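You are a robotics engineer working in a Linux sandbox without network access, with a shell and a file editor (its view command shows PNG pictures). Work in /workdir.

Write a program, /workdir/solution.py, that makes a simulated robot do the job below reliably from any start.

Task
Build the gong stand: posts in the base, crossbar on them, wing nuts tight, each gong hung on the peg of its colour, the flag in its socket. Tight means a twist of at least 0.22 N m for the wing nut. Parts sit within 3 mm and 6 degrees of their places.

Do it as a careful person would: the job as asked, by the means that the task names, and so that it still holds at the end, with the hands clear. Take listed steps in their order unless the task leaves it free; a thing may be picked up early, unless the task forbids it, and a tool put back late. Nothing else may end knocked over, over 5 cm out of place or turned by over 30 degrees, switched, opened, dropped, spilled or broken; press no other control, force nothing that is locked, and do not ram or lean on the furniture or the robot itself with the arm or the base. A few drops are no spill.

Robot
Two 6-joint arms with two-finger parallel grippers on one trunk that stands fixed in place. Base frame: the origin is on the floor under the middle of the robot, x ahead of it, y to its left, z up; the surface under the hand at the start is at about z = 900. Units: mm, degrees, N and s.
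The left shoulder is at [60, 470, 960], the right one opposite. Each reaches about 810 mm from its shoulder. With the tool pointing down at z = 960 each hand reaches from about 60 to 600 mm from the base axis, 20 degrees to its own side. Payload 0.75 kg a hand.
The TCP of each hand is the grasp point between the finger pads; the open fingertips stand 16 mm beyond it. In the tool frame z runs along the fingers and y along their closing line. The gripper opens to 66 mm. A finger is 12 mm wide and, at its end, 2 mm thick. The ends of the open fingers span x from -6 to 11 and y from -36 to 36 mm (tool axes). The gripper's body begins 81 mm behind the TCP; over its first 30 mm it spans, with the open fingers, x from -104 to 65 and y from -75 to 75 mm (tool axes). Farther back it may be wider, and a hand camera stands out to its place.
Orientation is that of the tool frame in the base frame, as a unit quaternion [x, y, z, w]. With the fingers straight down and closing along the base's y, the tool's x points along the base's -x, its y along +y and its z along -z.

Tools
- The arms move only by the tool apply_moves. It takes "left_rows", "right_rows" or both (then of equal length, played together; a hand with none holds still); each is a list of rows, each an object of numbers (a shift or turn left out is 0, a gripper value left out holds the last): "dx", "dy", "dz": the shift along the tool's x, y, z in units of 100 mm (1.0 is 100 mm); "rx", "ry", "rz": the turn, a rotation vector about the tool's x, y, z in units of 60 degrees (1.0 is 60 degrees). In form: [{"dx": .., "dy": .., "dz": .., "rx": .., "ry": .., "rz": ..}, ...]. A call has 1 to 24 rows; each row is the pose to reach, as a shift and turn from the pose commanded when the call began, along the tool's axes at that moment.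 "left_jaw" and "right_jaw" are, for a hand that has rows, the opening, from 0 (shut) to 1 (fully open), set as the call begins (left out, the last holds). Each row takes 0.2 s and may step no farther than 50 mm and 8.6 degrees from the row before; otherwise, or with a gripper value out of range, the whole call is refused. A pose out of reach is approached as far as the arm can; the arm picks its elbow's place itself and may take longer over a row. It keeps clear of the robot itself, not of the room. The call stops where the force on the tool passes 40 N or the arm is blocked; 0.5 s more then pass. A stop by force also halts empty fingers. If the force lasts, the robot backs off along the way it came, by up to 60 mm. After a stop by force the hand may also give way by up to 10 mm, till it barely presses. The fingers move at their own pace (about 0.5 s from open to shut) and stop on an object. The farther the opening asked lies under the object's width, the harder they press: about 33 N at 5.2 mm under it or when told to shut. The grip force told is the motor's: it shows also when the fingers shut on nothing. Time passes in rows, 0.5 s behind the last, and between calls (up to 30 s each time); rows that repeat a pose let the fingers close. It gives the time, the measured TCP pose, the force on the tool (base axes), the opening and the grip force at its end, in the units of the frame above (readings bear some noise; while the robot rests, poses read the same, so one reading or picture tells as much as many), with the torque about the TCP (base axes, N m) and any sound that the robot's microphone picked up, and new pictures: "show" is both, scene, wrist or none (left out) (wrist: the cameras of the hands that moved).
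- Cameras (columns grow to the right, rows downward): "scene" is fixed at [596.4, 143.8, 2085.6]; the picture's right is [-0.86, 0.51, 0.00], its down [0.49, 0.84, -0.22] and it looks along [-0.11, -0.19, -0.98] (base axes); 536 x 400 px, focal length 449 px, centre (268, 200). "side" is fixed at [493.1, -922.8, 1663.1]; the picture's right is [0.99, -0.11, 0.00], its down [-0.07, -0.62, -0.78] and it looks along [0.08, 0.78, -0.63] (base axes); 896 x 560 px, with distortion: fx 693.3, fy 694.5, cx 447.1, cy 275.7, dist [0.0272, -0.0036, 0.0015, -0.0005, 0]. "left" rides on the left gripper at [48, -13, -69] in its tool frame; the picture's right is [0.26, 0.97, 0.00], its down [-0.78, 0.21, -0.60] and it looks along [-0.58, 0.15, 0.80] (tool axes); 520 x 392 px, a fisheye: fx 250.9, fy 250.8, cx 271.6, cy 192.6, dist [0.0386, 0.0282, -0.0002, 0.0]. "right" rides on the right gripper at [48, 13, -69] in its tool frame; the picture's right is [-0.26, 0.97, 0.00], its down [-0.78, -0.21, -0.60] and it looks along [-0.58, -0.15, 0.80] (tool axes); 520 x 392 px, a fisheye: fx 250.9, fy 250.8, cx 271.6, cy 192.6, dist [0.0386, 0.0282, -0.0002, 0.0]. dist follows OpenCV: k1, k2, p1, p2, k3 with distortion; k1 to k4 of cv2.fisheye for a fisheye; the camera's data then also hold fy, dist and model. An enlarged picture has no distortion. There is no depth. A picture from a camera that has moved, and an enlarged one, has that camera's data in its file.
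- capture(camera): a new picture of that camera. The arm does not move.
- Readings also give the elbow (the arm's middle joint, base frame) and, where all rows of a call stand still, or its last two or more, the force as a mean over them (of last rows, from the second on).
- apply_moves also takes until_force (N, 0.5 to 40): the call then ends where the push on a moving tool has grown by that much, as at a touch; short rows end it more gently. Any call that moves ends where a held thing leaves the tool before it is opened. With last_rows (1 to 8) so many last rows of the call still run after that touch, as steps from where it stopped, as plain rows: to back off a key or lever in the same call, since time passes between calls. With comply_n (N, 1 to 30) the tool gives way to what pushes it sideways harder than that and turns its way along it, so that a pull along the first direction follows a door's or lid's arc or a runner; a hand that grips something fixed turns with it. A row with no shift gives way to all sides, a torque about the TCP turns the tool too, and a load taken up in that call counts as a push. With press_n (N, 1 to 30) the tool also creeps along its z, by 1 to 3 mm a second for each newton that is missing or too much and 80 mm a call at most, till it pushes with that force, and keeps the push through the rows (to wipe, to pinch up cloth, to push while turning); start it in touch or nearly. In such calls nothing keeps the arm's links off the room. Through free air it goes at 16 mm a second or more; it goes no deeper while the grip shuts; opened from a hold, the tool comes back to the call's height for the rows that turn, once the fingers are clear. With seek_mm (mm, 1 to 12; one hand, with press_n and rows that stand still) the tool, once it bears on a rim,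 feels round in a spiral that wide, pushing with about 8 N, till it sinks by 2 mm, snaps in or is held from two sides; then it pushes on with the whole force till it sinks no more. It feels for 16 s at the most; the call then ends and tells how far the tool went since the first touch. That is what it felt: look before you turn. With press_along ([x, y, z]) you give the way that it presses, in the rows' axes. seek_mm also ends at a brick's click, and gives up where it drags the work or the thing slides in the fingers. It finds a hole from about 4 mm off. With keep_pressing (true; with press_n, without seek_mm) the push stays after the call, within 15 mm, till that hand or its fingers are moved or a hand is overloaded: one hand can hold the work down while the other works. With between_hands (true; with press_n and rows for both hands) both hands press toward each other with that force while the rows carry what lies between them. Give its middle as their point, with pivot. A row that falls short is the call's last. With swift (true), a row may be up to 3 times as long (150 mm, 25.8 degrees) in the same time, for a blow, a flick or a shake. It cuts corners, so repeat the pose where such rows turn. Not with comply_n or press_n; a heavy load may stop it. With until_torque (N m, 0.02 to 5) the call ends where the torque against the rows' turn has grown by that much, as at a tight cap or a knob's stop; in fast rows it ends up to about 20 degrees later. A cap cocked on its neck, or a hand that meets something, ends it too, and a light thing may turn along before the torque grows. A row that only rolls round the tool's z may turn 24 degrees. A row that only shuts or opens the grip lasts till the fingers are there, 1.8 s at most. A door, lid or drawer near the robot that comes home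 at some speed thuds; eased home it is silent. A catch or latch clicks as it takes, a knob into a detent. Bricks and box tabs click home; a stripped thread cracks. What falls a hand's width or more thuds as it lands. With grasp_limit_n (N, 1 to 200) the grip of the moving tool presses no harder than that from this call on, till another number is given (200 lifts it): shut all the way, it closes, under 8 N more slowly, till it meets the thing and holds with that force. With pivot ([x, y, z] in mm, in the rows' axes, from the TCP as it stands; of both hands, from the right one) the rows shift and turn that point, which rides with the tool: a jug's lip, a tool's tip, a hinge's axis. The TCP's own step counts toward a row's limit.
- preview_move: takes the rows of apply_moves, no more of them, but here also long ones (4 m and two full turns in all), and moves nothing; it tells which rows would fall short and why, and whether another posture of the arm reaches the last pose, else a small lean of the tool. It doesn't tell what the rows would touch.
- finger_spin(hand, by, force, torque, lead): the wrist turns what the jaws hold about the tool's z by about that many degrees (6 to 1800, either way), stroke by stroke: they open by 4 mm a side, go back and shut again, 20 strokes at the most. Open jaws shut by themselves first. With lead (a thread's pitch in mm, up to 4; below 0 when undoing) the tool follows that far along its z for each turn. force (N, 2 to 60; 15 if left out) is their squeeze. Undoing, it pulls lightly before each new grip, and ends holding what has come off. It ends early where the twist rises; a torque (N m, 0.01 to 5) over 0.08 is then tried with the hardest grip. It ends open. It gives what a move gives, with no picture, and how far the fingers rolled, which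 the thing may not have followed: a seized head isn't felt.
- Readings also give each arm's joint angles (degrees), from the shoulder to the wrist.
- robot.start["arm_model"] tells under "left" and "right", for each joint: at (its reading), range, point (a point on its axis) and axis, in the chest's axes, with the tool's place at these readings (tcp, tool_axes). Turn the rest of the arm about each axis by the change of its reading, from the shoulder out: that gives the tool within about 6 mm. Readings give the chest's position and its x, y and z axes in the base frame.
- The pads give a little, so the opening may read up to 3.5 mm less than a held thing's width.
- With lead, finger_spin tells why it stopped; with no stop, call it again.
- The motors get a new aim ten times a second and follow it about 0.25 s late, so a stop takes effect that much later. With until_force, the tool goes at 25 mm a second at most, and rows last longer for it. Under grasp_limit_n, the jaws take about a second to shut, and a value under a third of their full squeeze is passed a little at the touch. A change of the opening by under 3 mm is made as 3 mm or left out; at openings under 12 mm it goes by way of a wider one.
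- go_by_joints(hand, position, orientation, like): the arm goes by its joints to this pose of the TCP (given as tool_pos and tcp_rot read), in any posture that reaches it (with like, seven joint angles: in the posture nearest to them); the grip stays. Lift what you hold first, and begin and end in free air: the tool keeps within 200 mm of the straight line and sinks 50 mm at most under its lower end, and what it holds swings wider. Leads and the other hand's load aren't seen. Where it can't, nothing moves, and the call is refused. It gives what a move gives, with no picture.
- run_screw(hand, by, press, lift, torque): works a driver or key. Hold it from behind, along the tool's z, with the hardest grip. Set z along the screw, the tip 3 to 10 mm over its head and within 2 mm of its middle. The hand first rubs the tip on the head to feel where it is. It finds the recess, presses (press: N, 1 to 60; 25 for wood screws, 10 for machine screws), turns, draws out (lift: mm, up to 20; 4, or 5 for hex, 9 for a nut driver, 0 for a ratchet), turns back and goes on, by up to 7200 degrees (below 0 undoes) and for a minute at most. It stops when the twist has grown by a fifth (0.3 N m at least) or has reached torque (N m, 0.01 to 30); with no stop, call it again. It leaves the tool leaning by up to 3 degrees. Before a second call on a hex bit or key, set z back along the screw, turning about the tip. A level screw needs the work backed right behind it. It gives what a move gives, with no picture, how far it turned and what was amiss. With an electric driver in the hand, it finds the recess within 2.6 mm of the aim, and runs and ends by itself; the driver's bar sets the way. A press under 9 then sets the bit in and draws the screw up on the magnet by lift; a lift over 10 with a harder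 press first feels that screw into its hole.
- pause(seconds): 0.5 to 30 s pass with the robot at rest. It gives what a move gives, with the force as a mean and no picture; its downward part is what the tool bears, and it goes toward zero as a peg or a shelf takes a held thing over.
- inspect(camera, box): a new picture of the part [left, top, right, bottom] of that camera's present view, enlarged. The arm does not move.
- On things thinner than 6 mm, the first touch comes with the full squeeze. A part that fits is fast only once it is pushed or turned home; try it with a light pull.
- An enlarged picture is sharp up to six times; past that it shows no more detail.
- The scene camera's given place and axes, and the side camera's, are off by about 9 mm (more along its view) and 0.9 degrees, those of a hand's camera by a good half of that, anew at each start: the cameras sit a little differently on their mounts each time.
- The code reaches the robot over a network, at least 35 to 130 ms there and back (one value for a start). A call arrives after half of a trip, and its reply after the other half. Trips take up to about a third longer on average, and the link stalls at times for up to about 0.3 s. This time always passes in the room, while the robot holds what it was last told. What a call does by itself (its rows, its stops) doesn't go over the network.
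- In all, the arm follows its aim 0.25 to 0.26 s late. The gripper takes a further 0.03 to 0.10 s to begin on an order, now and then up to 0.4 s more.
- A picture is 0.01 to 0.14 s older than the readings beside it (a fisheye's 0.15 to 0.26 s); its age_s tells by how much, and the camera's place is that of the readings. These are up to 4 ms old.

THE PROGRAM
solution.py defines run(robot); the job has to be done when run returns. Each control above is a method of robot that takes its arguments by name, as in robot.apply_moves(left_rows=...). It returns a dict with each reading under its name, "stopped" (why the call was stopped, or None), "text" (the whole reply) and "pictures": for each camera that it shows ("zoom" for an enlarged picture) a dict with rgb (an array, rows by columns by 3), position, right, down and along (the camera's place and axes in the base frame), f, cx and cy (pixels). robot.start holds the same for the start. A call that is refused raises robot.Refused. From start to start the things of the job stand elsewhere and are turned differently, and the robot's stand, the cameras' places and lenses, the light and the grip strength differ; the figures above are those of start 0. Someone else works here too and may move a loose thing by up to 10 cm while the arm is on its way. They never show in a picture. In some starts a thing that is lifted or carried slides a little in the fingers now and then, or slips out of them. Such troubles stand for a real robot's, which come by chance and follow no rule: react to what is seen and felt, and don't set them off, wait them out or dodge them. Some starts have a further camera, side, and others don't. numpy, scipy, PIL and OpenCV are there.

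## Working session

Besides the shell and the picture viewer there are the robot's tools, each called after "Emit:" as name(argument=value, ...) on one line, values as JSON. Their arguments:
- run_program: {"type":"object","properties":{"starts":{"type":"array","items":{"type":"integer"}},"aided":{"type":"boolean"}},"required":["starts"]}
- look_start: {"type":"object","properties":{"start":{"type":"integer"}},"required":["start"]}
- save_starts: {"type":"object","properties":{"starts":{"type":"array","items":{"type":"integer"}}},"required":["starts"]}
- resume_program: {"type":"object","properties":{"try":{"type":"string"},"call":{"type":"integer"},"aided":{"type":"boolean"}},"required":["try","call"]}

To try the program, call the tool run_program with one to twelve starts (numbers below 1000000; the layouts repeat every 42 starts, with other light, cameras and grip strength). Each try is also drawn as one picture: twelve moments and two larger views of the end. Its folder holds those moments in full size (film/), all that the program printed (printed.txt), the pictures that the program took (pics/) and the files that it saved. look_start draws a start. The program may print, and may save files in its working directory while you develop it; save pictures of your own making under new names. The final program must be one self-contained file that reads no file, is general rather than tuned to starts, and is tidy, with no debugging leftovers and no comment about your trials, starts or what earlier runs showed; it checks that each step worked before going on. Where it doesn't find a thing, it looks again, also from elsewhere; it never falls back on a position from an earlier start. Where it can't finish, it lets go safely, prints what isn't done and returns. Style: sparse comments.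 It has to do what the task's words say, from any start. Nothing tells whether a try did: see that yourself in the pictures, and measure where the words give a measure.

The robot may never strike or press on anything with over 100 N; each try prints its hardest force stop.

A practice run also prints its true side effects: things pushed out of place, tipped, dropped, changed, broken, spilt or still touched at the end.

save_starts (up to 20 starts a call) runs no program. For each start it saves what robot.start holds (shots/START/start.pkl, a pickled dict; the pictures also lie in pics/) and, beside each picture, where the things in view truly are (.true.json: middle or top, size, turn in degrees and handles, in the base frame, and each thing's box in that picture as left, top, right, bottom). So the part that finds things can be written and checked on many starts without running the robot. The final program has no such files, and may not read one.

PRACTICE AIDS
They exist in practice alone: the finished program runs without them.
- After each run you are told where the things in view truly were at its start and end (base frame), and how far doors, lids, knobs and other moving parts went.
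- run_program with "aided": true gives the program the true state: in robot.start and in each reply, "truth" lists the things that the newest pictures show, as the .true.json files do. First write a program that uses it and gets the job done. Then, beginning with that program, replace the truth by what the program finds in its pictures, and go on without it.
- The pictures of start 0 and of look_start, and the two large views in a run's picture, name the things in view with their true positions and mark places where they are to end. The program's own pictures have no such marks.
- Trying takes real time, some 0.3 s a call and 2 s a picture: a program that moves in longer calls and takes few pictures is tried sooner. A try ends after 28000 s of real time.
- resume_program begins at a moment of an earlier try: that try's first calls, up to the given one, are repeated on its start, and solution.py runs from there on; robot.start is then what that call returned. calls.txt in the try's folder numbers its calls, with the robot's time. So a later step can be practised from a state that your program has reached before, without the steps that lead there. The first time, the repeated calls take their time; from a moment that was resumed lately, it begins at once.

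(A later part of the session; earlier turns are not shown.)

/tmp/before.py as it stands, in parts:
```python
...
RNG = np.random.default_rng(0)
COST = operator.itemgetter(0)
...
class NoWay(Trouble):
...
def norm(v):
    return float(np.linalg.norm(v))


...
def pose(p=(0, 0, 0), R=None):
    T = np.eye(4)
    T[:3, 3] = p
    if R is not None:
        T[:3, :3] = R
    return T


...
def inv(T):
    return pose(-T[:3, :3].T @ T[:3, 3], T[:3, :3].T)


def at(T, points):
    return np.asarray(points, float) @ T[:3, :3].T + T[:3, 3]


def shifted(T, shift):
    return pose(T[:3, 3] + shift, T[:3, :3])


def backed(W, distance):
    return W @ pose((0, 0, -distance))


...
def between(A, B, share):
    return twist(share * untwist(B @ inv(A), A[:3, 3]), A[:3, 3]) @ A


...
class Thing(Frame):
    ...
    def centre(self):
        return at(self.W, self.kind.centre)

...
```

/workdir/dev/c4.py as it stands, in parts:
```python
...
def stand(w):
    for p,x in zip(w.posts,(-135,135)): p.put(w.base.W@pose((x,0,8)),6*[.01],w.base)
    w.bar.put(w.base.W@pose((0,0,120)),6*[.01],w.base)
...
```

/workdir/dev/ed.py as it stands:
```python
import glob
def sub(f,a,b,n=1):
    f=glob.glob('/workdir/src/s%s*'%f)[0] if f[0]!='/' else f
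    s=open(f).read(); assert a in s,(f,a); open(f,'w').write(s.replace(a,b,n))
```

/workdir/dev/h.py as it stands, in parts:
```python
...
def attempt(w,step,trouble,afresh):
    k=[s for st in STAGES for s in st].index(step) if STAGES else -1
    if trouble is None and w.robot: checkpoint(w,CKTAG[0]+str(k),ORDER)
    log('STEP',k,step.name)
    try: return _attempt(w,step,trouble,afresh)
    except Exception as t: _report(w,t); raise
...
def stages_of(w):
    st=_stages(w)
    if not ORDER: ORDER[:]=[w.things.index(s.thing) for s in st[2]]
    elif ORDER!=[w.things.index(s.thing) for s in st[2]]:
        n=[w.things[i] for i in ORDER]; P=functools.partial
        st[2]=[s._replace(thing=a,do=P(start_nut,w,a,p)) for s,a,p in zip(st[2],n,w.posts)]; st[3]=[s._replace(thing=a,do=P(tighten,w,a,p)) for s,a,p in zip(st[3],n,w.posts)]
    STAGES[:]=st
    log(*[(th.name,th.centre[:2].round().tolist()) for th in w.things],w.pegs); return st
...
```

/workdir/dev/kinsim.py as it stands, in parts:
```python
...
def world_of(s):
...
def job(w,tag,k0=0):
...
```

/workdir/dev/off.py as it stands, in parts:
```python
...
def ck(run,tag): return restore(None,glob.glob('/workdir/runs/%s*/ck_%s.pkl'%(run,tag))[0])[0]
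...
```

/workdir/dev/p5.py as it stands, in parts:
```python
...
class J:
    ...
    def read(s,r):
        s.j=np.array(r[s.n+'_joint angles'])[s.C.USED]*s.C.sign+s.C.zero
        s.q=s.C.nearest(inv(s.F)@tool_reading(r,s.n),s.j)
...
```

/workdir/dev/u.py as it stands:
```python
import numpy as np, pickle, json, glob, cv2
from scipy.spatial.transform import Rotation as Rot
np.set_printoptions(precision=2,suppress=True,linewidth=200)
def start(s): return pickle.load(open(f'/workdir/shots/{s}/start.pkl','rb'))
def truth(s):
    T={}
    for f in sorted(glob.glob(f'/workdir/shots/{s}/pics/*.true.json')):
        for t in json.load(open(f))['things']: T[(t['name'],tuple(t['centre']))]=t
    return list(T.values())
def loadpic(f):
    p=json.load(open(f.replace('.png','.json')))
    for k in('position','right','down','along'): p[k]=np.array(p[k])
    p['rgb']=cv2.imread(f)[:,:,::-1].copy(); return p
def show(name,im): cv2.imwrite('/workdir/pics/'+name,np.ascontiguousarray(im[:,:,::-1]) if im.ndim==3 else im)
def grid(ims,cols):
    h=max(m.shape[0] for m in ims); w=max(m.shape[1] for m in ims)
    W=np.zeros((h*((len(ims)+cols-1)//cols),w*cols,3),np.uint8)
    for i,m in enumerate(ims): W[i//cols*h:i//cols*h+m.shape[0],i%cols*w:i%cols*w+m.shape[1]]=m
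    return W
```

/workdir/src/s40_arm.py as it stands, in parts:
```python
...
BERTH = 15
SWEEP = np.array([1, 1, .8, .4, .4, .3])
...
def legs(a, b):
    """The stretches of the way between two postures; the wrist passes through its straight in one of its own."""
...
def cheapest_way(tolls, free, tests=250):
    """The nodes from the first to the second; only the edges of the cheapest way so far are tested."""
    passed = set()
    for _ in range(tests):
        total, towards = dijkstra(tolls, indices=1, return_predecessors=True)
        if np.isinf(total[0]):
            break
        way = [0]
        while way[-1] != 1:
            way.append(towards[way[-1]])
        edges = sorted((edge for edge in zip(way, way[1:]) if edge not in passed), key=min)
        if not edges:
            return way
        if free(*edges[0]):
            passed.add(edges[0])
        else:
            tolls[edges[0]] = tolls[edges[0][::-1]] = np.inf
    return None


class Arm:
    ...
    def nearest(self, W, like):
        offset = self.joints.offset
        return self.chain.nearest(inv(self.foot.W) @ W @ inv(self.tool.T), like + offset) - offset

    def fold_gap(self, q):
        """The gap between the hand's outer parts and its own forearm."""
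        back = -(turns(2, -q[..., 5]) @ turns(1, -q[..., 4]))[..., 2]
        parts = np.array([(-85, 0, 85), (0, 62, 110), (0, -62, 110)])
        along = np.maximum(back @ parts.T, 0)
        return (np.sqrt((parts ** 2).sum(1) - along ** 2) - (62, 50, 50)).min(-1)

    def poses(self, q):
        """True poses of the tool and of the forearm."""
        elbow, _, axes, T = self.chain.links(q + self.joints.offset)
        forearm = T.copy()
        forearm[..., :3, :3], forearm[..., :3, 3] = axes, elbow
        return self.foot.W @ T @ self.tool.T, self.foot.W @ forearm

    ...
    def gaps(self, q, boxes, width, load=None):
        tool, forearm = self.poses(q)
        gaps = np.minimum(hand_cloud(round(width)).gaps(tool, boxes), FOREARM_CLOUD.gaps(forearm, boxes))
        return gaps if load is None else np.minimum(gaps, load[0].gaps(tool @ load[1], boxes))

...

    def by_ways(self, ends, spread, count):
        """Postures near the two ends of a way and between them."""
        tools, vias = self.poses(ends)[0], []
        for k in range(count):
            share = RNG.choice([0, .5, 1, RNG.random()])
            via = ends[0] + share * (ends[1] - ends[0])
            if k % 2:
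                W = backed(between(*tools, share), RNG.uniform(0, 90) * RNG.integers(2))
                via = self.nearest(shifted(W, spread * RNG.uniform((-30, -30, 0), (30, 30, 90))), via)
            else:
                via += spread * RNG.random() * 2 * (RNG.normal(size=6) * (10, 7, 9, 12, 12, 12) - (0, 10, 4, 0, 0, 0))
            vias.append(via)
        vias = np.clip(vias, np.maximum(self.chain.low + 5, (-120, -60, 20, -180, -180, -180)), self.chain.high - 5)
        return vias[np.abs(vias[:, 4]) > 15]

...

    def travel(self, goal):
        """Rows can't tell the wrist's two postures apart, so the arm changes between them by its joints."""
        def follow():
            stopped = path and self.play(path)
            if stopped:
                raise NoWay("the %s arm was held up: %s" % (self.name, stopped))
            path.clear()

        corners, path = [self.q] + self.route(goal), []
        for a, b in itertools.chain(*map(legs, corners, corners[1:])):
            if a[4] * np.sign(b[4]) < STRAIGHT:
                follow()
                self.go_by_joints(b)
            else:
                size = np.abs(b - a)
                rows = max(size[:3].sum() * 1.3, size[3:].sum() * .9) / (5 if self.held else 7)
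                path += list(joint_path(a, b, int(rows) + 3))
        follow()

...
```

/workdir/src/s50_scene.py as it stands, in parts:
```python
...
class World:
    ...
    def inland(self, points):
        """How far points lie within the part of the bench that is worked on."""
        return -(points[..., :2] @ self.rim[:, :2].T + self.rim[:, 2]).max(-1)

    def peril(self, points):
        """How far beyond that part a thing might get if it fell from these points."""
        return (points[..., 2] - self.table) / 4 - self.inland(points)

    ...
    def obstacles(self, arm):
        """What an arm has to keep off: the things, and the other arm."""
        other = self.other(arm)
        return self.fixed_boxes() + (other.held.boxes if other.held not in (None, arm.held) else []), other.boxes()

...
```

```bash
cd /workdir/dev; cat > rk2.py <<'E'
import sys
src=open('/workdir/dev/kinsim.py').read().split("if __name__")[0]
exec(src)
REC=[]; RUN=[0]
_s0=Arm.send
def _s1(self,aims,jaw=None,**how):
    if self.held and jaw is None:
        inside=inv(self.W)@self.held.W; P=(self.poses(np.array([self.q]+list(aims)))[0]@inside@np.r_[self.held.kind.centre,1])[:,:3]
        ds=np.linalg.norm(np.diff(P,axis=0),axis=1); P=P[1:]
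        w=self.world; rim=w.rim; front=-(P[:,:2]@rim[:-1,:2].T+rim[:-1,2]).max(-1)
        for p,i,d in zip(P,front,ds): REC.append((self.held.name.split()[-1],d,p[2]-900,i,w.base.centre[0]+35-p[0]))
    return _s0(self,aims,jaw,**how)
Arm.send=_s1
for s in sys.argv[1:]:
    job(ck(s,'0') if '_' in s else world_of(int(s)),s)
n=len(sys.argv)-1
for kind in ('post','crossbar','nut','gong','flag'):
    a=np.array([r[1:] for r in REC if r[0]==kind]); s=25+(.6 if kind=='nut' else .3)*a[:,1]
    f=np.exp(-a[:,2]/s); b=np.exp(-np.maximum(a[:,3],0)/s)
    print(kind,'rows %.0f mm %.0f h %.0f'%(len(a)/n,a[:,0].sum()/n,np.average(a[:,1],weights=a[:,0])),'front mm %.0f back mm %.0f'%((f*a[:,0]).sum()/n,(b*a[:,0]).sum()/n),'front rows %.1f back rows %.1f'%(f.sum()/n,b.sum()/n))
E
export OMP_NUM_THREADS=1 OPENBLAS_NUM_THREADS=1 PYTHONPATH=.:$PYTHONPATH; sed -n 14,80p kinsim.py | cut -c1-200; cat off.py | cut -c1-200 | head -30
(timeout 560 python3 rk2.py 040_start96 040_start97 040_start98 040_start99 > /tmp/b1.txt 2>&1 &) ; timeout 560 python3 rk2.py 041_start101 041_start102 041_start104 041_start106 > /tmp/b2.txt 2>&1; sleep 15; cat /tmp/b1.txt /tmp/b2.txt
```

```text
World.picture=lambda *a,**k:None
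World.observe=lambda *a,**k:True
_co=close_on
def close_on(arm,thing,grip): EXPECT['w']=grip.width-.7; _co(arm,thing,grip)
_to=take_over
def take_over(arm,thing):
    _to(arm,thing); P=arm.W@pose((4.5,0,10)); d=NR.normal(size=6)*(.6,0,.6,.5,1.2,.5)
    thing.T=inv(arm.W)@P@twist(d,0*Z)@inv(P)@thing.W
def turn_fork(arm,fork,span):
    arm.play(arm.path_through([fork(a) for a in np.linspace(0,span,30)[1:]]),touching=True)
    STROKES[arm.name]+=1
    if STROKES[arm.name]%3==0:
        n=min(arm.world.nuts,key=lambda n:norm(n.centre-arm.W[:3,3])); n.T[2,3]=126.5; return span-40,True
    return span,False
pull_tight=lambda arm,s,c:(10,.5)
_rel=Seat.release
def release(s,*a):
    s.thing.T=inv(s.arm.W)@shifted(s.goal(),-Z*3.2*('gong' in s.thing.name)); _rel(s,*a)
Seat.probe=lambda s:None
Seat.doubts=lambda s:[(0,X)]
Seat.release=release
def world_of(s):
    class Rb: start=start(s)
    w=World(Rb); T=truth(s); w.robot=None
    from_truth(w,T); w.pegs=dict(zip(COLOURS,PEGS))
    for t in w.things: t.fade(0); t.loosen(6*[.01])
    v=w.whole['scene']
    for t in 2*[w.base,w.bar,w.gong_holder,w.post_holder]:
        t.loosen((.5,.5,.1,.1,.1,.5)); _obs(w,v,'scene',t,least=.35)
    v.T=w.cameras['scene'].W
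    World.picture=lambda *a,**k:v
    global top_view
    def tv(world,camera):
        (x0,x1),(y0,y1)=AREA; x,y=np.meshgrid(np.arange(x0,x1),np.arange(y1,y0,-1)); uv=v.pixels(np.dstack([x,y,np.full(x.shape,900.)])); eye=v.T[:3,3]
        return View(dict(rgb=np.clip(v.sample(uv),1,255)*v.inside(uv,0)[...,None],f=eye[2]-900,position=eye,cx=eye[0]-x0+.5,cy=y1-eye[1]+.5,right=X,down=-Y,along=-Z))
    top_view=tv; sv=Survey(w); w.rim=sv.outline()
    own=[t for t in w.things]
    w.clutter=[b for b in sv.clutter() if b[0][0,3]>w.base.centre[0]+30 and min(t.kind.cloud.gaps(t.W,[b])[0] for t in own)>8]
    World.picture=lambda *a,**k:None
    clear_view(w)
    return w
LINES=[]
def log(*a): LINES.append(' '.join(str(np.round(x,2)) if isinstance(x,(np.ndarray,float)) else str(x) for x in a))
def job(w,tag,k0=0):
    if not hasattr(w,'first') or w.first is None: w.first=None; w.rim=np.r_[w.rim,[(1,0,-w.base.centre[0]-35)]]
    b0=w.base.W.copy(); out=[]; t0=time.time(); ROWS[0]=0; STROKES.clear()
    global TRIES; TRIES=3; ORDER.clear(); LINES.clear(); failed=False
    try: build(w,stages_of(w))
    except Exception as e: failed=True; checkpoint(w,'%s_fail'%tag); LINES.append('TROUBLE '+repr(e))
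    for l in LINES:
        if l.startswith('STEP'): out.append(l.split()[1])
        for key,c in (('pass_to','h'),('put_down','r'),('draw_near','d'),('RAKE','k')):
            if l.startswith(key): out[-1]+=c
        if l.startswith('TROUBLE'): out[-1]+='['+l[16:230 if 'BUG' in l else 70]+']'
    if failed: out.append('FAIL')
    print(tag,' '.join(o for o in out if not o.isdigit()),'| cpu %.0f move %.0f base %.0f %.0f'%(time.time()-t0,ROWS[0]*.2,norm((w.base.W-b0)[:3,3]),angle(w.base.W[:3,0],b0[:3,0])),flush=True)
if __name__=='__main__':
    for s in sys.argv[1:]:
        job(ck(s,'0') if '_' in s else world_of(int(s)),s)
import sys; sys.path.insert(0,'/workdir/dev'); exec(open('/workdir/dev/lib.py').read())
import os; os.makedirs('/tmp/off',exist_ok=True); os.chdir('/tmp/off')
exec(open('/workdir/dev/h.py').read())
def ck(run,tag): return restore(None,glob.glob('/workdir/runs/%s*/ck_%s.pkl'%(run,tag))[0])[0]
def log(*a): print(*[np.round(x,2) if isinstance(x,(np.ndarray,float)) else x for x in a])
040_start96 3r 7h | cpu 60 move 638 base 0 0
040_start97 5d 7h 10h 11h 12h | cpu 49 move 767 base 24 10
040_start98 0h 2h 3r 5d 6d 7h 11h | cpu 43 move 844 base 71 2
040_start99 2h 7h 11h | cpu 57 move 774 base 0 0
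post rows 166 mm 1103 h 155 front mm 216 back mm 358 front rows 24.7 back rows 57.6
crossbar rows 97 mm 592 h 176 front mm 167 back mm 162 front rows 24.8 back rows 27.5
nut rows 187 mm 1283 h 134 front mm 503 back mm 572 front rows 73.2 back rows 83.7
gong rows 548 mm 3919 h 145 front mm 856 back mm 1443 front rows 117.0 back rows 185.7
flag rows 90 mm 701 h 181 front mm 202 back mm 319 front rows 25.8 back rows 40.5
041_start101 2h 5dd 7h 9h 10h 11h 12h | cpu 55 move 845 base 62 22
041_start102 0h 2h 9h 11h | cpu 49 move 771 base 0 0
041_start104  | cpu 51 move 618 base 0 0
041_start106 2h 7h | cpu 46 move 673 base 0 0
post rows 160 mm 1197 h 152 front mm 183 back mm 462 front rows 20.1 back rows 63.8
crossbar rows 62 mm 385 h 142 front mm 66 back mm 101 front rows 9.3 back rows 18.5
nut rows 152 mm 1022 h 127 front mm 391 back mm 356 front rows 55.9 back rows 62.0
gong rows 503 mm 3460 h 138 front mm 624 back mm 1054 front rows 88.0 back rows 141.4
flag rows 92 mm 549 h 177 front mm 120 back mm 270 front rows 19.5 back rows 44.0
```

```bash
cd /workdir/dev; cp -r ../src ../src_bak_041; python3 - <<'E'
from ed import sub
sub('50','''    def peril(self, points):
        """How far beyond that part a thing might get if it fell from these points."""
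        return (points[..., 2] - self.table) / 4 - self.inland(points)
''','''    def peril(self, thing, points):
        """A rough chance that a thing falling from these points gets off the bench or behind the stand."""
        spread = 25 + (.6 if thing.kind.rolls else .3) * np.maximum(points[..., 2:] - self.table, 0)
        chances = np.exp(np.minimum((points[..., :2] @ self.rim[:, :2].T + self.rim[:, 2]) / spread, 1.5))
        return chances[..., :-1].max(-1) + chances[..., -1] / 3
''')
sub('40','''            tolls *= 1 + 4 * np.logaddexp(0, self.world.peril(spots) / 15).mean(0)''','''            tolls *= 1 + 15 * self.world.peril(self.held, spots).mean(0)''')
sub('40','''        """Postures near the two ends of a way and between them."""
        tools, vias = self.poses(ends)[0], []
        for k in range(count):
            share = RNG.choice([0, .5, 1, RNG.random()])
            via = ends[0] + share * (ends[1] - ends[0])
            if k % 2:
''','''        """Postures near the two ends of a way and between them; with a load, also low ones."""
        tools, vias = self.poses(ends)[0], []
        for k in range(count):
            share = RNG.choice([0, .5, 1, RNG.random()])
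            via = ends[0] + share * (ends[1] - ends[0])
            if self.held and k % 5 < 2:
                W, a, b = between(*tools, share), *tools[:, :3, 3]
                spot = a + RNG.random() * (b - a) + RNG.uniform(-50, 50, 3)
                spot[2] = min(a[2], b[2]) + RNG.random() ** 2 * (abs(a[2] - b[2]) + 30)
                via = self.nearest(pose(spot, W[:3, :3]), via)
            elif k % 2:
''')
sub('40','''            vias = self.by_ways(ends, spread, 130)
            postures = np.r_[ends, vias[self.gaps(vias, sum(groups, []), self.width, load) > 10][:70]]''','''            vias = self.by_ways(ends, spread, 250 if load else 130)
            postures = np.r_[ends, vias[self.gaps(vias, sum(groups, []), self.width, load) > 10][:110]]''')
E
export OMP_NUM_THREADS=1 OPENBLAS_NUM_THREADS=1 PYTHONPATH=.:$PYTHONPATH; cat lib.py | head -5 | cut -c1-200
(timeout 560 python3 rk2.py 040_start96 040_start97 040_start98 040_start99 > /tmp/c1.txt 2>&1 &) ; timeout 560 python3 rk2.py 041_start101 041_start102 041_start104 041_start106 > /tmp/c2.txt 2>&1; sleep 15; cat /tmp/c1.txt /tmp/c2.txt
```

```text
import glob as _g, os as _os
for _f in sorted(_g.glob('/workdir/src/s*.py')):
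    exec(compile(open(_f).read(),_f,'exec'))
from u import start, truth, loadpic, show, grid, pickle, json, glob
def draw(view,placed,others=(),k=2,col=(0,255,0),im=None,crop=None):
040_start96 3r 7h | cpu 61 move 657 base 0 0
040_start97 5d 7h 10h 11h 12h | cpu 70 move 759 base 24 10
040_start98 0h 2h 3r 4r 5d 6d 7h 11h | cpu 59 move 800 base 71 2
041_start101 2h 5dd 7h 9h 10h 11h 12h | cpu 86 move 854 base 62 22
041_start102 0h 2h 9h 11h | cpu 54 move 715 base 0 0
041_start104  | cpu 46 move 582 base 0 0
041_start106 2h 7h | cpu 52 move 674 base 0 0
post rows 156 mm 1036 h 127 front mm 80 back mm 511 front rows 10.9 back rows 75.3
crossbar rows 94 mm 571 h 157 front mm 106 back mm 162 front rows 17.5 back rows 28.5
nut rows 128 mm 938 h 105 front mm 299 back mm 319 front rows 38.9 back rows 48.8
gong rows 484 mm 3215 h 117 front mm 459 back mm 1008 front rows 64.6 back rows 139.2
flag rows 88 mm 498 h 154 front mm 57 back mm 362 front rows 10.8 back rows 53.8
```

```bash
sleep 20; cat /tmp/c1.txt; cd /workdir/dev; cat > rk3.py <<'E'
# prints the nut's carries as polylines
import sys
src=open('/workdir/dev/kinsim.py').read().split("if __name__")[0]
exec(src)
_r=Arm.route; NAME=sys.argv[1]
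def _r1(self,goal):
    t=time.time(); way=_r(self,goal)
    if self.held and NAME in self.held.name:
        inside=inv(self.W)@self.held.W; Q=np.array([self.q]+way); P=(self.poses(Q)[0]@inside@np.r_[self.held.kind.centre,1])[:,:3]
        w=self.world; edge=-w.rim[:-1][np.argmin(w.rim[:-1,0]),2]
        print('   ',self.name,'edge %.0f'%edge,' > '.join('%.0f,%.0f,%.0f'%(p[0],p[1],p[2]-900) for p in P),'sweep %.0f'%(np.abs(np.diff(Q,axis=0))@SWEEP).sum(),'%.1fs'%(time.time()-t),flush=True)
    return way
Arm.route=_r1
for s in sys.argv[2:]:
    w=ck(s,'3'); st=stages_of(w)
    for step in st[2]: attempt(w,step,None,True)
E
export OMP_NUM_THREADS=1 OPENBLAS_NUM_THREADS=1 PYTHONPATH=.:$PYTHONPATH; timeout 500 python3 rk3.py nut 040_start96 040_start97 040_start98 040_start99 041_start101 041_start102 041_start104 041_start106 2>&1 | cut -c1-200
```

```text
040_start96 3r 7h | cpu 61 move 657 base 0 0
040_start97 5d 7h 10h 11h 12h | cpu 70 move 759 base 24 10
040_start98 0h 2h 3r 4r 5d 6d 7h 11h | cpu 59 move 800 base 71 2
040_start99 2h 7h 11h[ free way for the right arm route<travel<go<enter<hang] | cpu 74 move 737 base 0 0
post rows 148 mm 919 h 124 front mm 98 back mm 374 front rows 13.8 back rows 59.5
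crossbar rows 84 mm 425 h 141 front mm 77 back mm 124 front rows 15.1 back rows 26.5
nut rows 168 mm 1175 h 105 front mm 342 back mm 461 front rows 50.4 back rows 66.3
gong rows 508 mm 3381 h 118 front mm 560 back mm 1253 front rows 86.5 back rows 161.4
flag rows 86 mm 617 h 155 front mm 102 back mm 411 front rows 15.0 back rows 53.9
    right edge -274 461,-305,44 > 468,-317,154 > 409,30,272 > 449,43,175 sweep 239 6.9s
    right edge -274 297,-290,44 > 335,-263,104 > 451,-227,175 sweep 99 0.3s
    right edge -380 628,-388,44 > 537,-295,149 > 442,-127,49 > 445,-126,40 sweep 80 0.6s
    left edge -380 444,-127,44 > 503,-8,157 > 564,150,176 sweep 107 0.5s
    right edge -380 431,-352,44 > 566,-120,175 sweep 94 0.2s
    right edge -272 321,-184,43 > 467,-177,207 > 453,127,175 sweep 188 1.1s
    right edge -272 296,-36,44 > 307,-65,90 > 354,-236,124 > 443,-142,176 sweep 194 1.2s
    right edge -321 408,-410,43 > 432,-151,58 > 464,-107,162 > 526,36,176 sweep 217 0.6s
    right edge -321 349,-149,43 > 466,-312,100 > 531,-234,176 sweep 133 0.3s
    right edge -285 325,-195,45 > 410,-39,172 > 485,118,176 sweep 142 0.7s
    right edge -285 301,-350,44 > 377,-290,49 > 482,-152,175 sweep 124 0.2s
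    right edge -226 304,-347,43 > 346,-135,153 > 426,156,175 sweep 353 1.6s
    right edge -226 246,17,44 > 349,-64,214 > 389,-112,176 sweep 154 0.7s
    right edge -280 387,-221,43 > 378,-73,52 > 402,99,290 > 450,155,175 sweep 215 3.4s
    right edge -280 334,-324,43 > 479,-261,119 > 458,-115,176 sweep 115 0.3s
```

```bash
cd /workdir/dev; python3 - <<'E'
s=open('/workdir/src/s40_arm.py').read()
a=s.index('    def by_ways('); b=s.index('    def travel(')
new='''    def by_ways(self, ends, spread, count=130):
        """Postures near the two ends of a way and between them."""
        tools, vias = self.poses(ends)[0], []
        for k in range(count):
            share = RNG.choice([0, .5, 1, RNG.random()])
            via = ends[0] + share * (ends[1] - ends[0])
            if k % 2:
                W = backed(between(*tools, share), RNG.uniform(0, 90) * RNG.integers(2))
                via = self.nearest(shifted(W, spread * RNG.uniform((-30, -30, 0), (30, 30, 90))), via)
            else:
                via += spread * RNG.random() * 2 * (RNG.normal(size=6) * (10, 7, 9, 12, 12, 12) - (0, 10, 4, 0, 0, 0))
            vias.append(via)
        return vias

    def short_cuts(self, way, spread, count=160):
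        """The corners of a way, and postures beside and below it."""
        shares = RNG.uniform(0, len(way) - 1, count)
        vias = np.transpose([np.interp(shares, range(len(way)), joint) for joint in way.T])
        floor, tools = self.poses(way)[0][:, 2, 3].min(), self.poses(vias)[0]
        tools[:, :3, :3] = self.poses(vias + spread * RNG.normal(size=(count, 6)) * (0, 0, 0, 15, 15, 20))[0][:, :3, :3]
        tools[:, :3, 3] += spread * RNG.uniform((-60, -60, -110), (60, 60, 10), (count, 3))
        tools[:, 2, 3] = np.maximum(tools[:, 2, 3], floor)
        return [*way[1:-1], *map(self.nearest, tools, vias)]

    def tolls(self, postures):
        """What the way between each two postures costs; a load should stay low and well over the bench."""
        a, b = postures[:, None], postures[None]
        tolls = np.abs(a - b) @ SWEEP + 12
        if self.held:
            q = a + (b - a) * np.linspace(.1, .9, 5)[:, None, None, None]
            spots = self.poses(q)[0][..., :3, :] @ np.r_[at(inv(self.W), self.held.centre), 1]
            length = np.linalg.norm(np.diff(spots, axis=0), axis=-1).sum(0)
            tolls += self.world.peril(self.held, spots).mean(0) * (4 * tolls + 8 * length)
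        return tolls

    def route(self, goal):
        """Joint postures to pass through: the cheapest free way over by-ways that spread ever wider."""
        ends, load = np.array([self.q, goal]), self.load()
        groups = self.world.obstacles(self)
        tight = [self.gaps(ends, boxes, self.width, load) for boxes in groups]

        def free(a, b, widen, room=12):
            path = np.vstack([np.linspace(p, q, int(np.abs(q - p) @ SWEEP / 1.8) + 3)[1:] for p, q in legs(a, b)])
            more = widen * np.abs(path[:, None] - ends) @ (6, 6, 5, 2, 2, 1) - 1.5
            return (self.poses(path)[0][:, 0, 3].min() > min(170, self.W[0, 3] - 5) and self.fold_gap(path).min() > -4
                    and all((self.gaps(path[k::4], boxes, self.width, load)
                             > np.minimum(gaps + more[k::4], room).min(1)).all()
                            for k in (1, 3, 0, 2) for boxes, gaps in zip(groups, tight)))

        def search(vias, widen, room=12):
            vias = np.clip(vias, np.maximum(self.chain.low + 5, (-120, -60, 20, -180, -180, -180)), self.chain.high - 5)
            usable = (np.abs(vias[:, 4]) > 15) & (self.gaps(vias, sum(groups, []), self.width, load) > room - 2)
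            postures = np.r_[ends, vias[usable][:70]]
            total, nodes = cheapest_way(self.tolls(postures), lambda i, k: free(*postures[[i, k]], widen, room))
            return total, postures[nodes]

        if self.gaps(goal, groups[1], self.width)[0] < -2 - BERTH:
            raise NoWay("the other arm is in the %s arm's way" % self.name)
        if not load and free(*ends, .12):
            return [goal]
        for spread, widen in ((1, .12), (1.5, .08), (2, .05), (2, .03), (3, .02)):
            best = search(self.by_ways(ends, spread), widen)
            if np.isfinite(best[0]):
                for spread in (1, 1, .7, .5) if load else ():
                    best = min(best, search(self.short_cuts(best[1], spread), widen, 18), key=COST)
                return list(best[1][1:])
        raise NoWay("no free way for the %s arm" % self.name)

'''
s=s[:a]+new+s[b:]
s=s.replace('''"""The nodes from the first to the second; only the edges of the cheapest way so far are tested."""''','''"""The toll and the nodes from the first to the second; only the edges of the cheapest way so far are tested."""''')
s=s.replace('''        if not edges:
            return way
''','''        if not edges:
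            return total[0], way
''')
s=s.replace('''            tolls[edges[0]] = tolls[edges[0][::-1]] = np.inf
    return None
''','''            tolls[edges[0]] = tolls[edges[0][::-1]] = np.inf
    return np.inf, []
''')
open('/workdir/src/s40_arm.py','w').write(s)
E
export OMP_NUM_THREADS=1 OPENBLAS_NUM_THREADS=1 PYTHONPATH=.:$PYTHONPATH; timeout 500 python3 rk3.py nut 040_start96 040_start97 040_start98 040_start99 041_start101 041_start102 041_start104 041_start106 2>&1 | cut -c1-200
```

```text
    right edge -274 461,-305,44 > 427,-298,154 > 460,-113,241 > 431,-25,208 > 449,43,175 sweep 291 2.6s
    right edge -274 297,-290,44 > 371,-268,111 > 451,-227,175 sweep 109 0.3s
    right edge -380 628,-387,44 > 518,-183,110 > 453,0,42 > 455,-3,40 sweep 98 0.8s
    left edge -380 454,-3,44 > 515,124,213 > 564,150,176 sweep 94 0.5s
    right edge -380 431,-352,44 > 527,-190,150 > 566,-120,175 sweep 110 0.3s
    right edge -272 321,-184,43 > 343,13,155 > 453,127,175 sweep 183 0.8s
    right edge -272 296,-36,44 > 336,-55,127 > 401,-154,182 > 443,-142,176 sweep 207 0.7s
    right edge -321 408,-410,43 > 448,-162,150 > 526,36,176 sweep 209 0.4s
    right edge -321 349,-149,43 > 531,-257,185 > 531,-234,176 sweep 149 0.5s
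    right edge -285 325,-195,45 > 351,-173,83 > 413,-22,158 > 485,118,176 sweep 150 0.8s
    right edge -285 301,-350,44 > 411,-162,99 > 482,-152,175 sweep 121 0.3s
    right edge -226 304,-347,43 > 492,-37,200 > 375,92,206 > 426,156,175 sweep 309 1.0s
    right edge -226 246,17,44 > 323,-5,170 > 386,-111,179 > 389,-112,176 sweep 159 0.6s
    right edge -280 387,-221,43 > 371,-28,120 > 400,14,173 > 450,155,175 sweep 204 2.3s
    right edge -280 334,-324,43 > 343,-298,69 > 485,-143,187 > 458,-115,176 sweep 135 0.3s
```

```bash
cd /workdir; wc -l src/*; diff -rq src src_bak_041
```

```text
   131 src/s00_geom.py
   110 src/s10_shape.py
   102 src/s15_parts.py
   212 src/s20_view.py
    95 src/s25_space.py
    71 src/s30_chain.py
   124 src/s35_world.py
   323 src/s40_arm.py
   136 src/s45_kinds.py
   205 src/s50_scene.py
   262 src/s55_survey.py
   110 src/s57_hunt.py
   455 src/s60_handle.py
   199 src/s70_join.py
   147 src/s75_nuts.py
   282 src/s80_job.py
  2964 total
Files src/s40_arm.py and src_bak_041/s40_arm.py differ
Files src/s50_scene.py and src_bak_041/s50_scene.py differ
```

```bash
cd /workdir; diff -r src_bak_041 src
```

```text
diff -r src_bak_041/s40_arm.py src/s40_arm.py
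34c34
<     """The nodes from the first to the second; only the edges of the cheapest way so far are tested."""
---
>     """The toll and the nodes from the first to the second; only the edges of the cheapest way so far are tested."""
45c45
<             return way
---
>             return total[0], way
50c50
<     return None
---
>     return np.inf, []
227c227
<     def by_ways(self, ends, spread, count):
---
>     def by_ways(self, ends, spread, count=130):
239,240c239,249
<         vias = np.clip(vias, np.maximum(self.chain.low + 5, (-120, -60, 20, -180, -180, -180)), self.chain.high - 5)
<         return vias[np.abs(vias[:, 4]) > 15]
---
>         return vias
> 
>     def short_cuts(self, way, spread, count=160):
>         """The corners of a way, and postures beside and below it."""
>         shares = RNG.uniform(0, len(way) - 1, count)
>         vias = np.transpose([np.interp(shares, range(len(way)), joint) for joint in way.T])
>         floor, tools = self.poses(way)[0][:, 2, 3].min(), self.poses(vias)[0]
>         tools[:, :3, :3] = self.poses(vias + spread * RNG.normal(size=(count, 6)) * (0, 0, 0, 15, 15, 20))[0][:, :3, :3]
>         tools[:, :3, 3] += spread * RNG.uniform((-60, -60, -110), (60, 60, 10), (count, 3))
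>         tools[:, 2, 3] = np.maximum(tools[:, 2, 3], floor)
>         return [*way[1:-1], *map(self.nearest, tools, vias)]
249c258,259
<             tolls *= 1 + 4 * np.logaddexp(0, self.world.peril(spots) / 15).mean(0)
---
>             length = np.linalg.norm(np.diff(spots, axis=0), axis=-1).sum(0)
>             tolls += self.world.peril(self.held, spots).mean(0) * (4 * tolls + 8 * length)
258c268
<         def free(a, b, widen):
---
>         def free(a, b, widen, room=12):
263c273
<                              > np.minimum(gaps + more[k::4], 12).min(1)).all()
---
>                              > np.minimum(gaps + more[k::4], room).min(1)).all()
265a276,282
>         def search(vias, widen, room=12):
>             vias = np.clip(vias, np.maximum(self.chain.low + 5, (-120, -60, 20, -180, -180, -180)), self.chain.high - 5)
>             usable = (np.abs(vias[:, 4]) > 15) & (self.gaps(vias, sum(groups, []), self.width, load) > room - 2)
>             postures = np.r_[ends, vias[usable][:70]]
>             total, nodes = cheapest_way(self.tolls(postures), lambda i, k: free(*postures[[i, k]], widen, room))
>             return total, postures[nodes]
> 
271,275c288,292
<             vias = self.by_ways(ends, spread, 130)
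<             postures = np.r_[ends, vias[self.gaps(vias, sum(groups, []), self.width, load) > 10][:70]]
<             way = cheapest_way(self.tolls(postures), lambda i, k: free(postures[i], postures[k], widen))
<             if way:
<                 return list(postures[way[1:]])
---
>             best = search(self.by_ways(ends, spread), widen)
>             if np.isfinite(best[0]):
>                 for spread in (1, 1, .7, .5) if load else ():
>                     best = min(best, search(self.short_cuts(best[1], spread), widen, 18), key=COST)
>                 return list(best[1][1:])
diff -r src_bak_041/s50_scene.py src/s50_scene.py
85,87c85,89
<     def peril(self, points):
<         """How far beyond that part a thing might get if it fell from these points."""
<         return (points[..., 2] - self.table) / 4 - self.inland(points)
---
>     def peril(self, thing, points):
>         """A rough chance that a thing falling from these points gets off the bench or behind the stand."""
>         spread = 25 + (.6 if thing.kind.rolls else .3) * np.maximum(points[..., 2:] - self.table, 0)
>         chances = np.exp(np.minimum((points[..., :2] @ self.rim[:, :2].T + self.rim[:, 2]) / spread, 1.5))
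>         return chances[..., :-1].max(-1) + chances[..., -1] / 3
```

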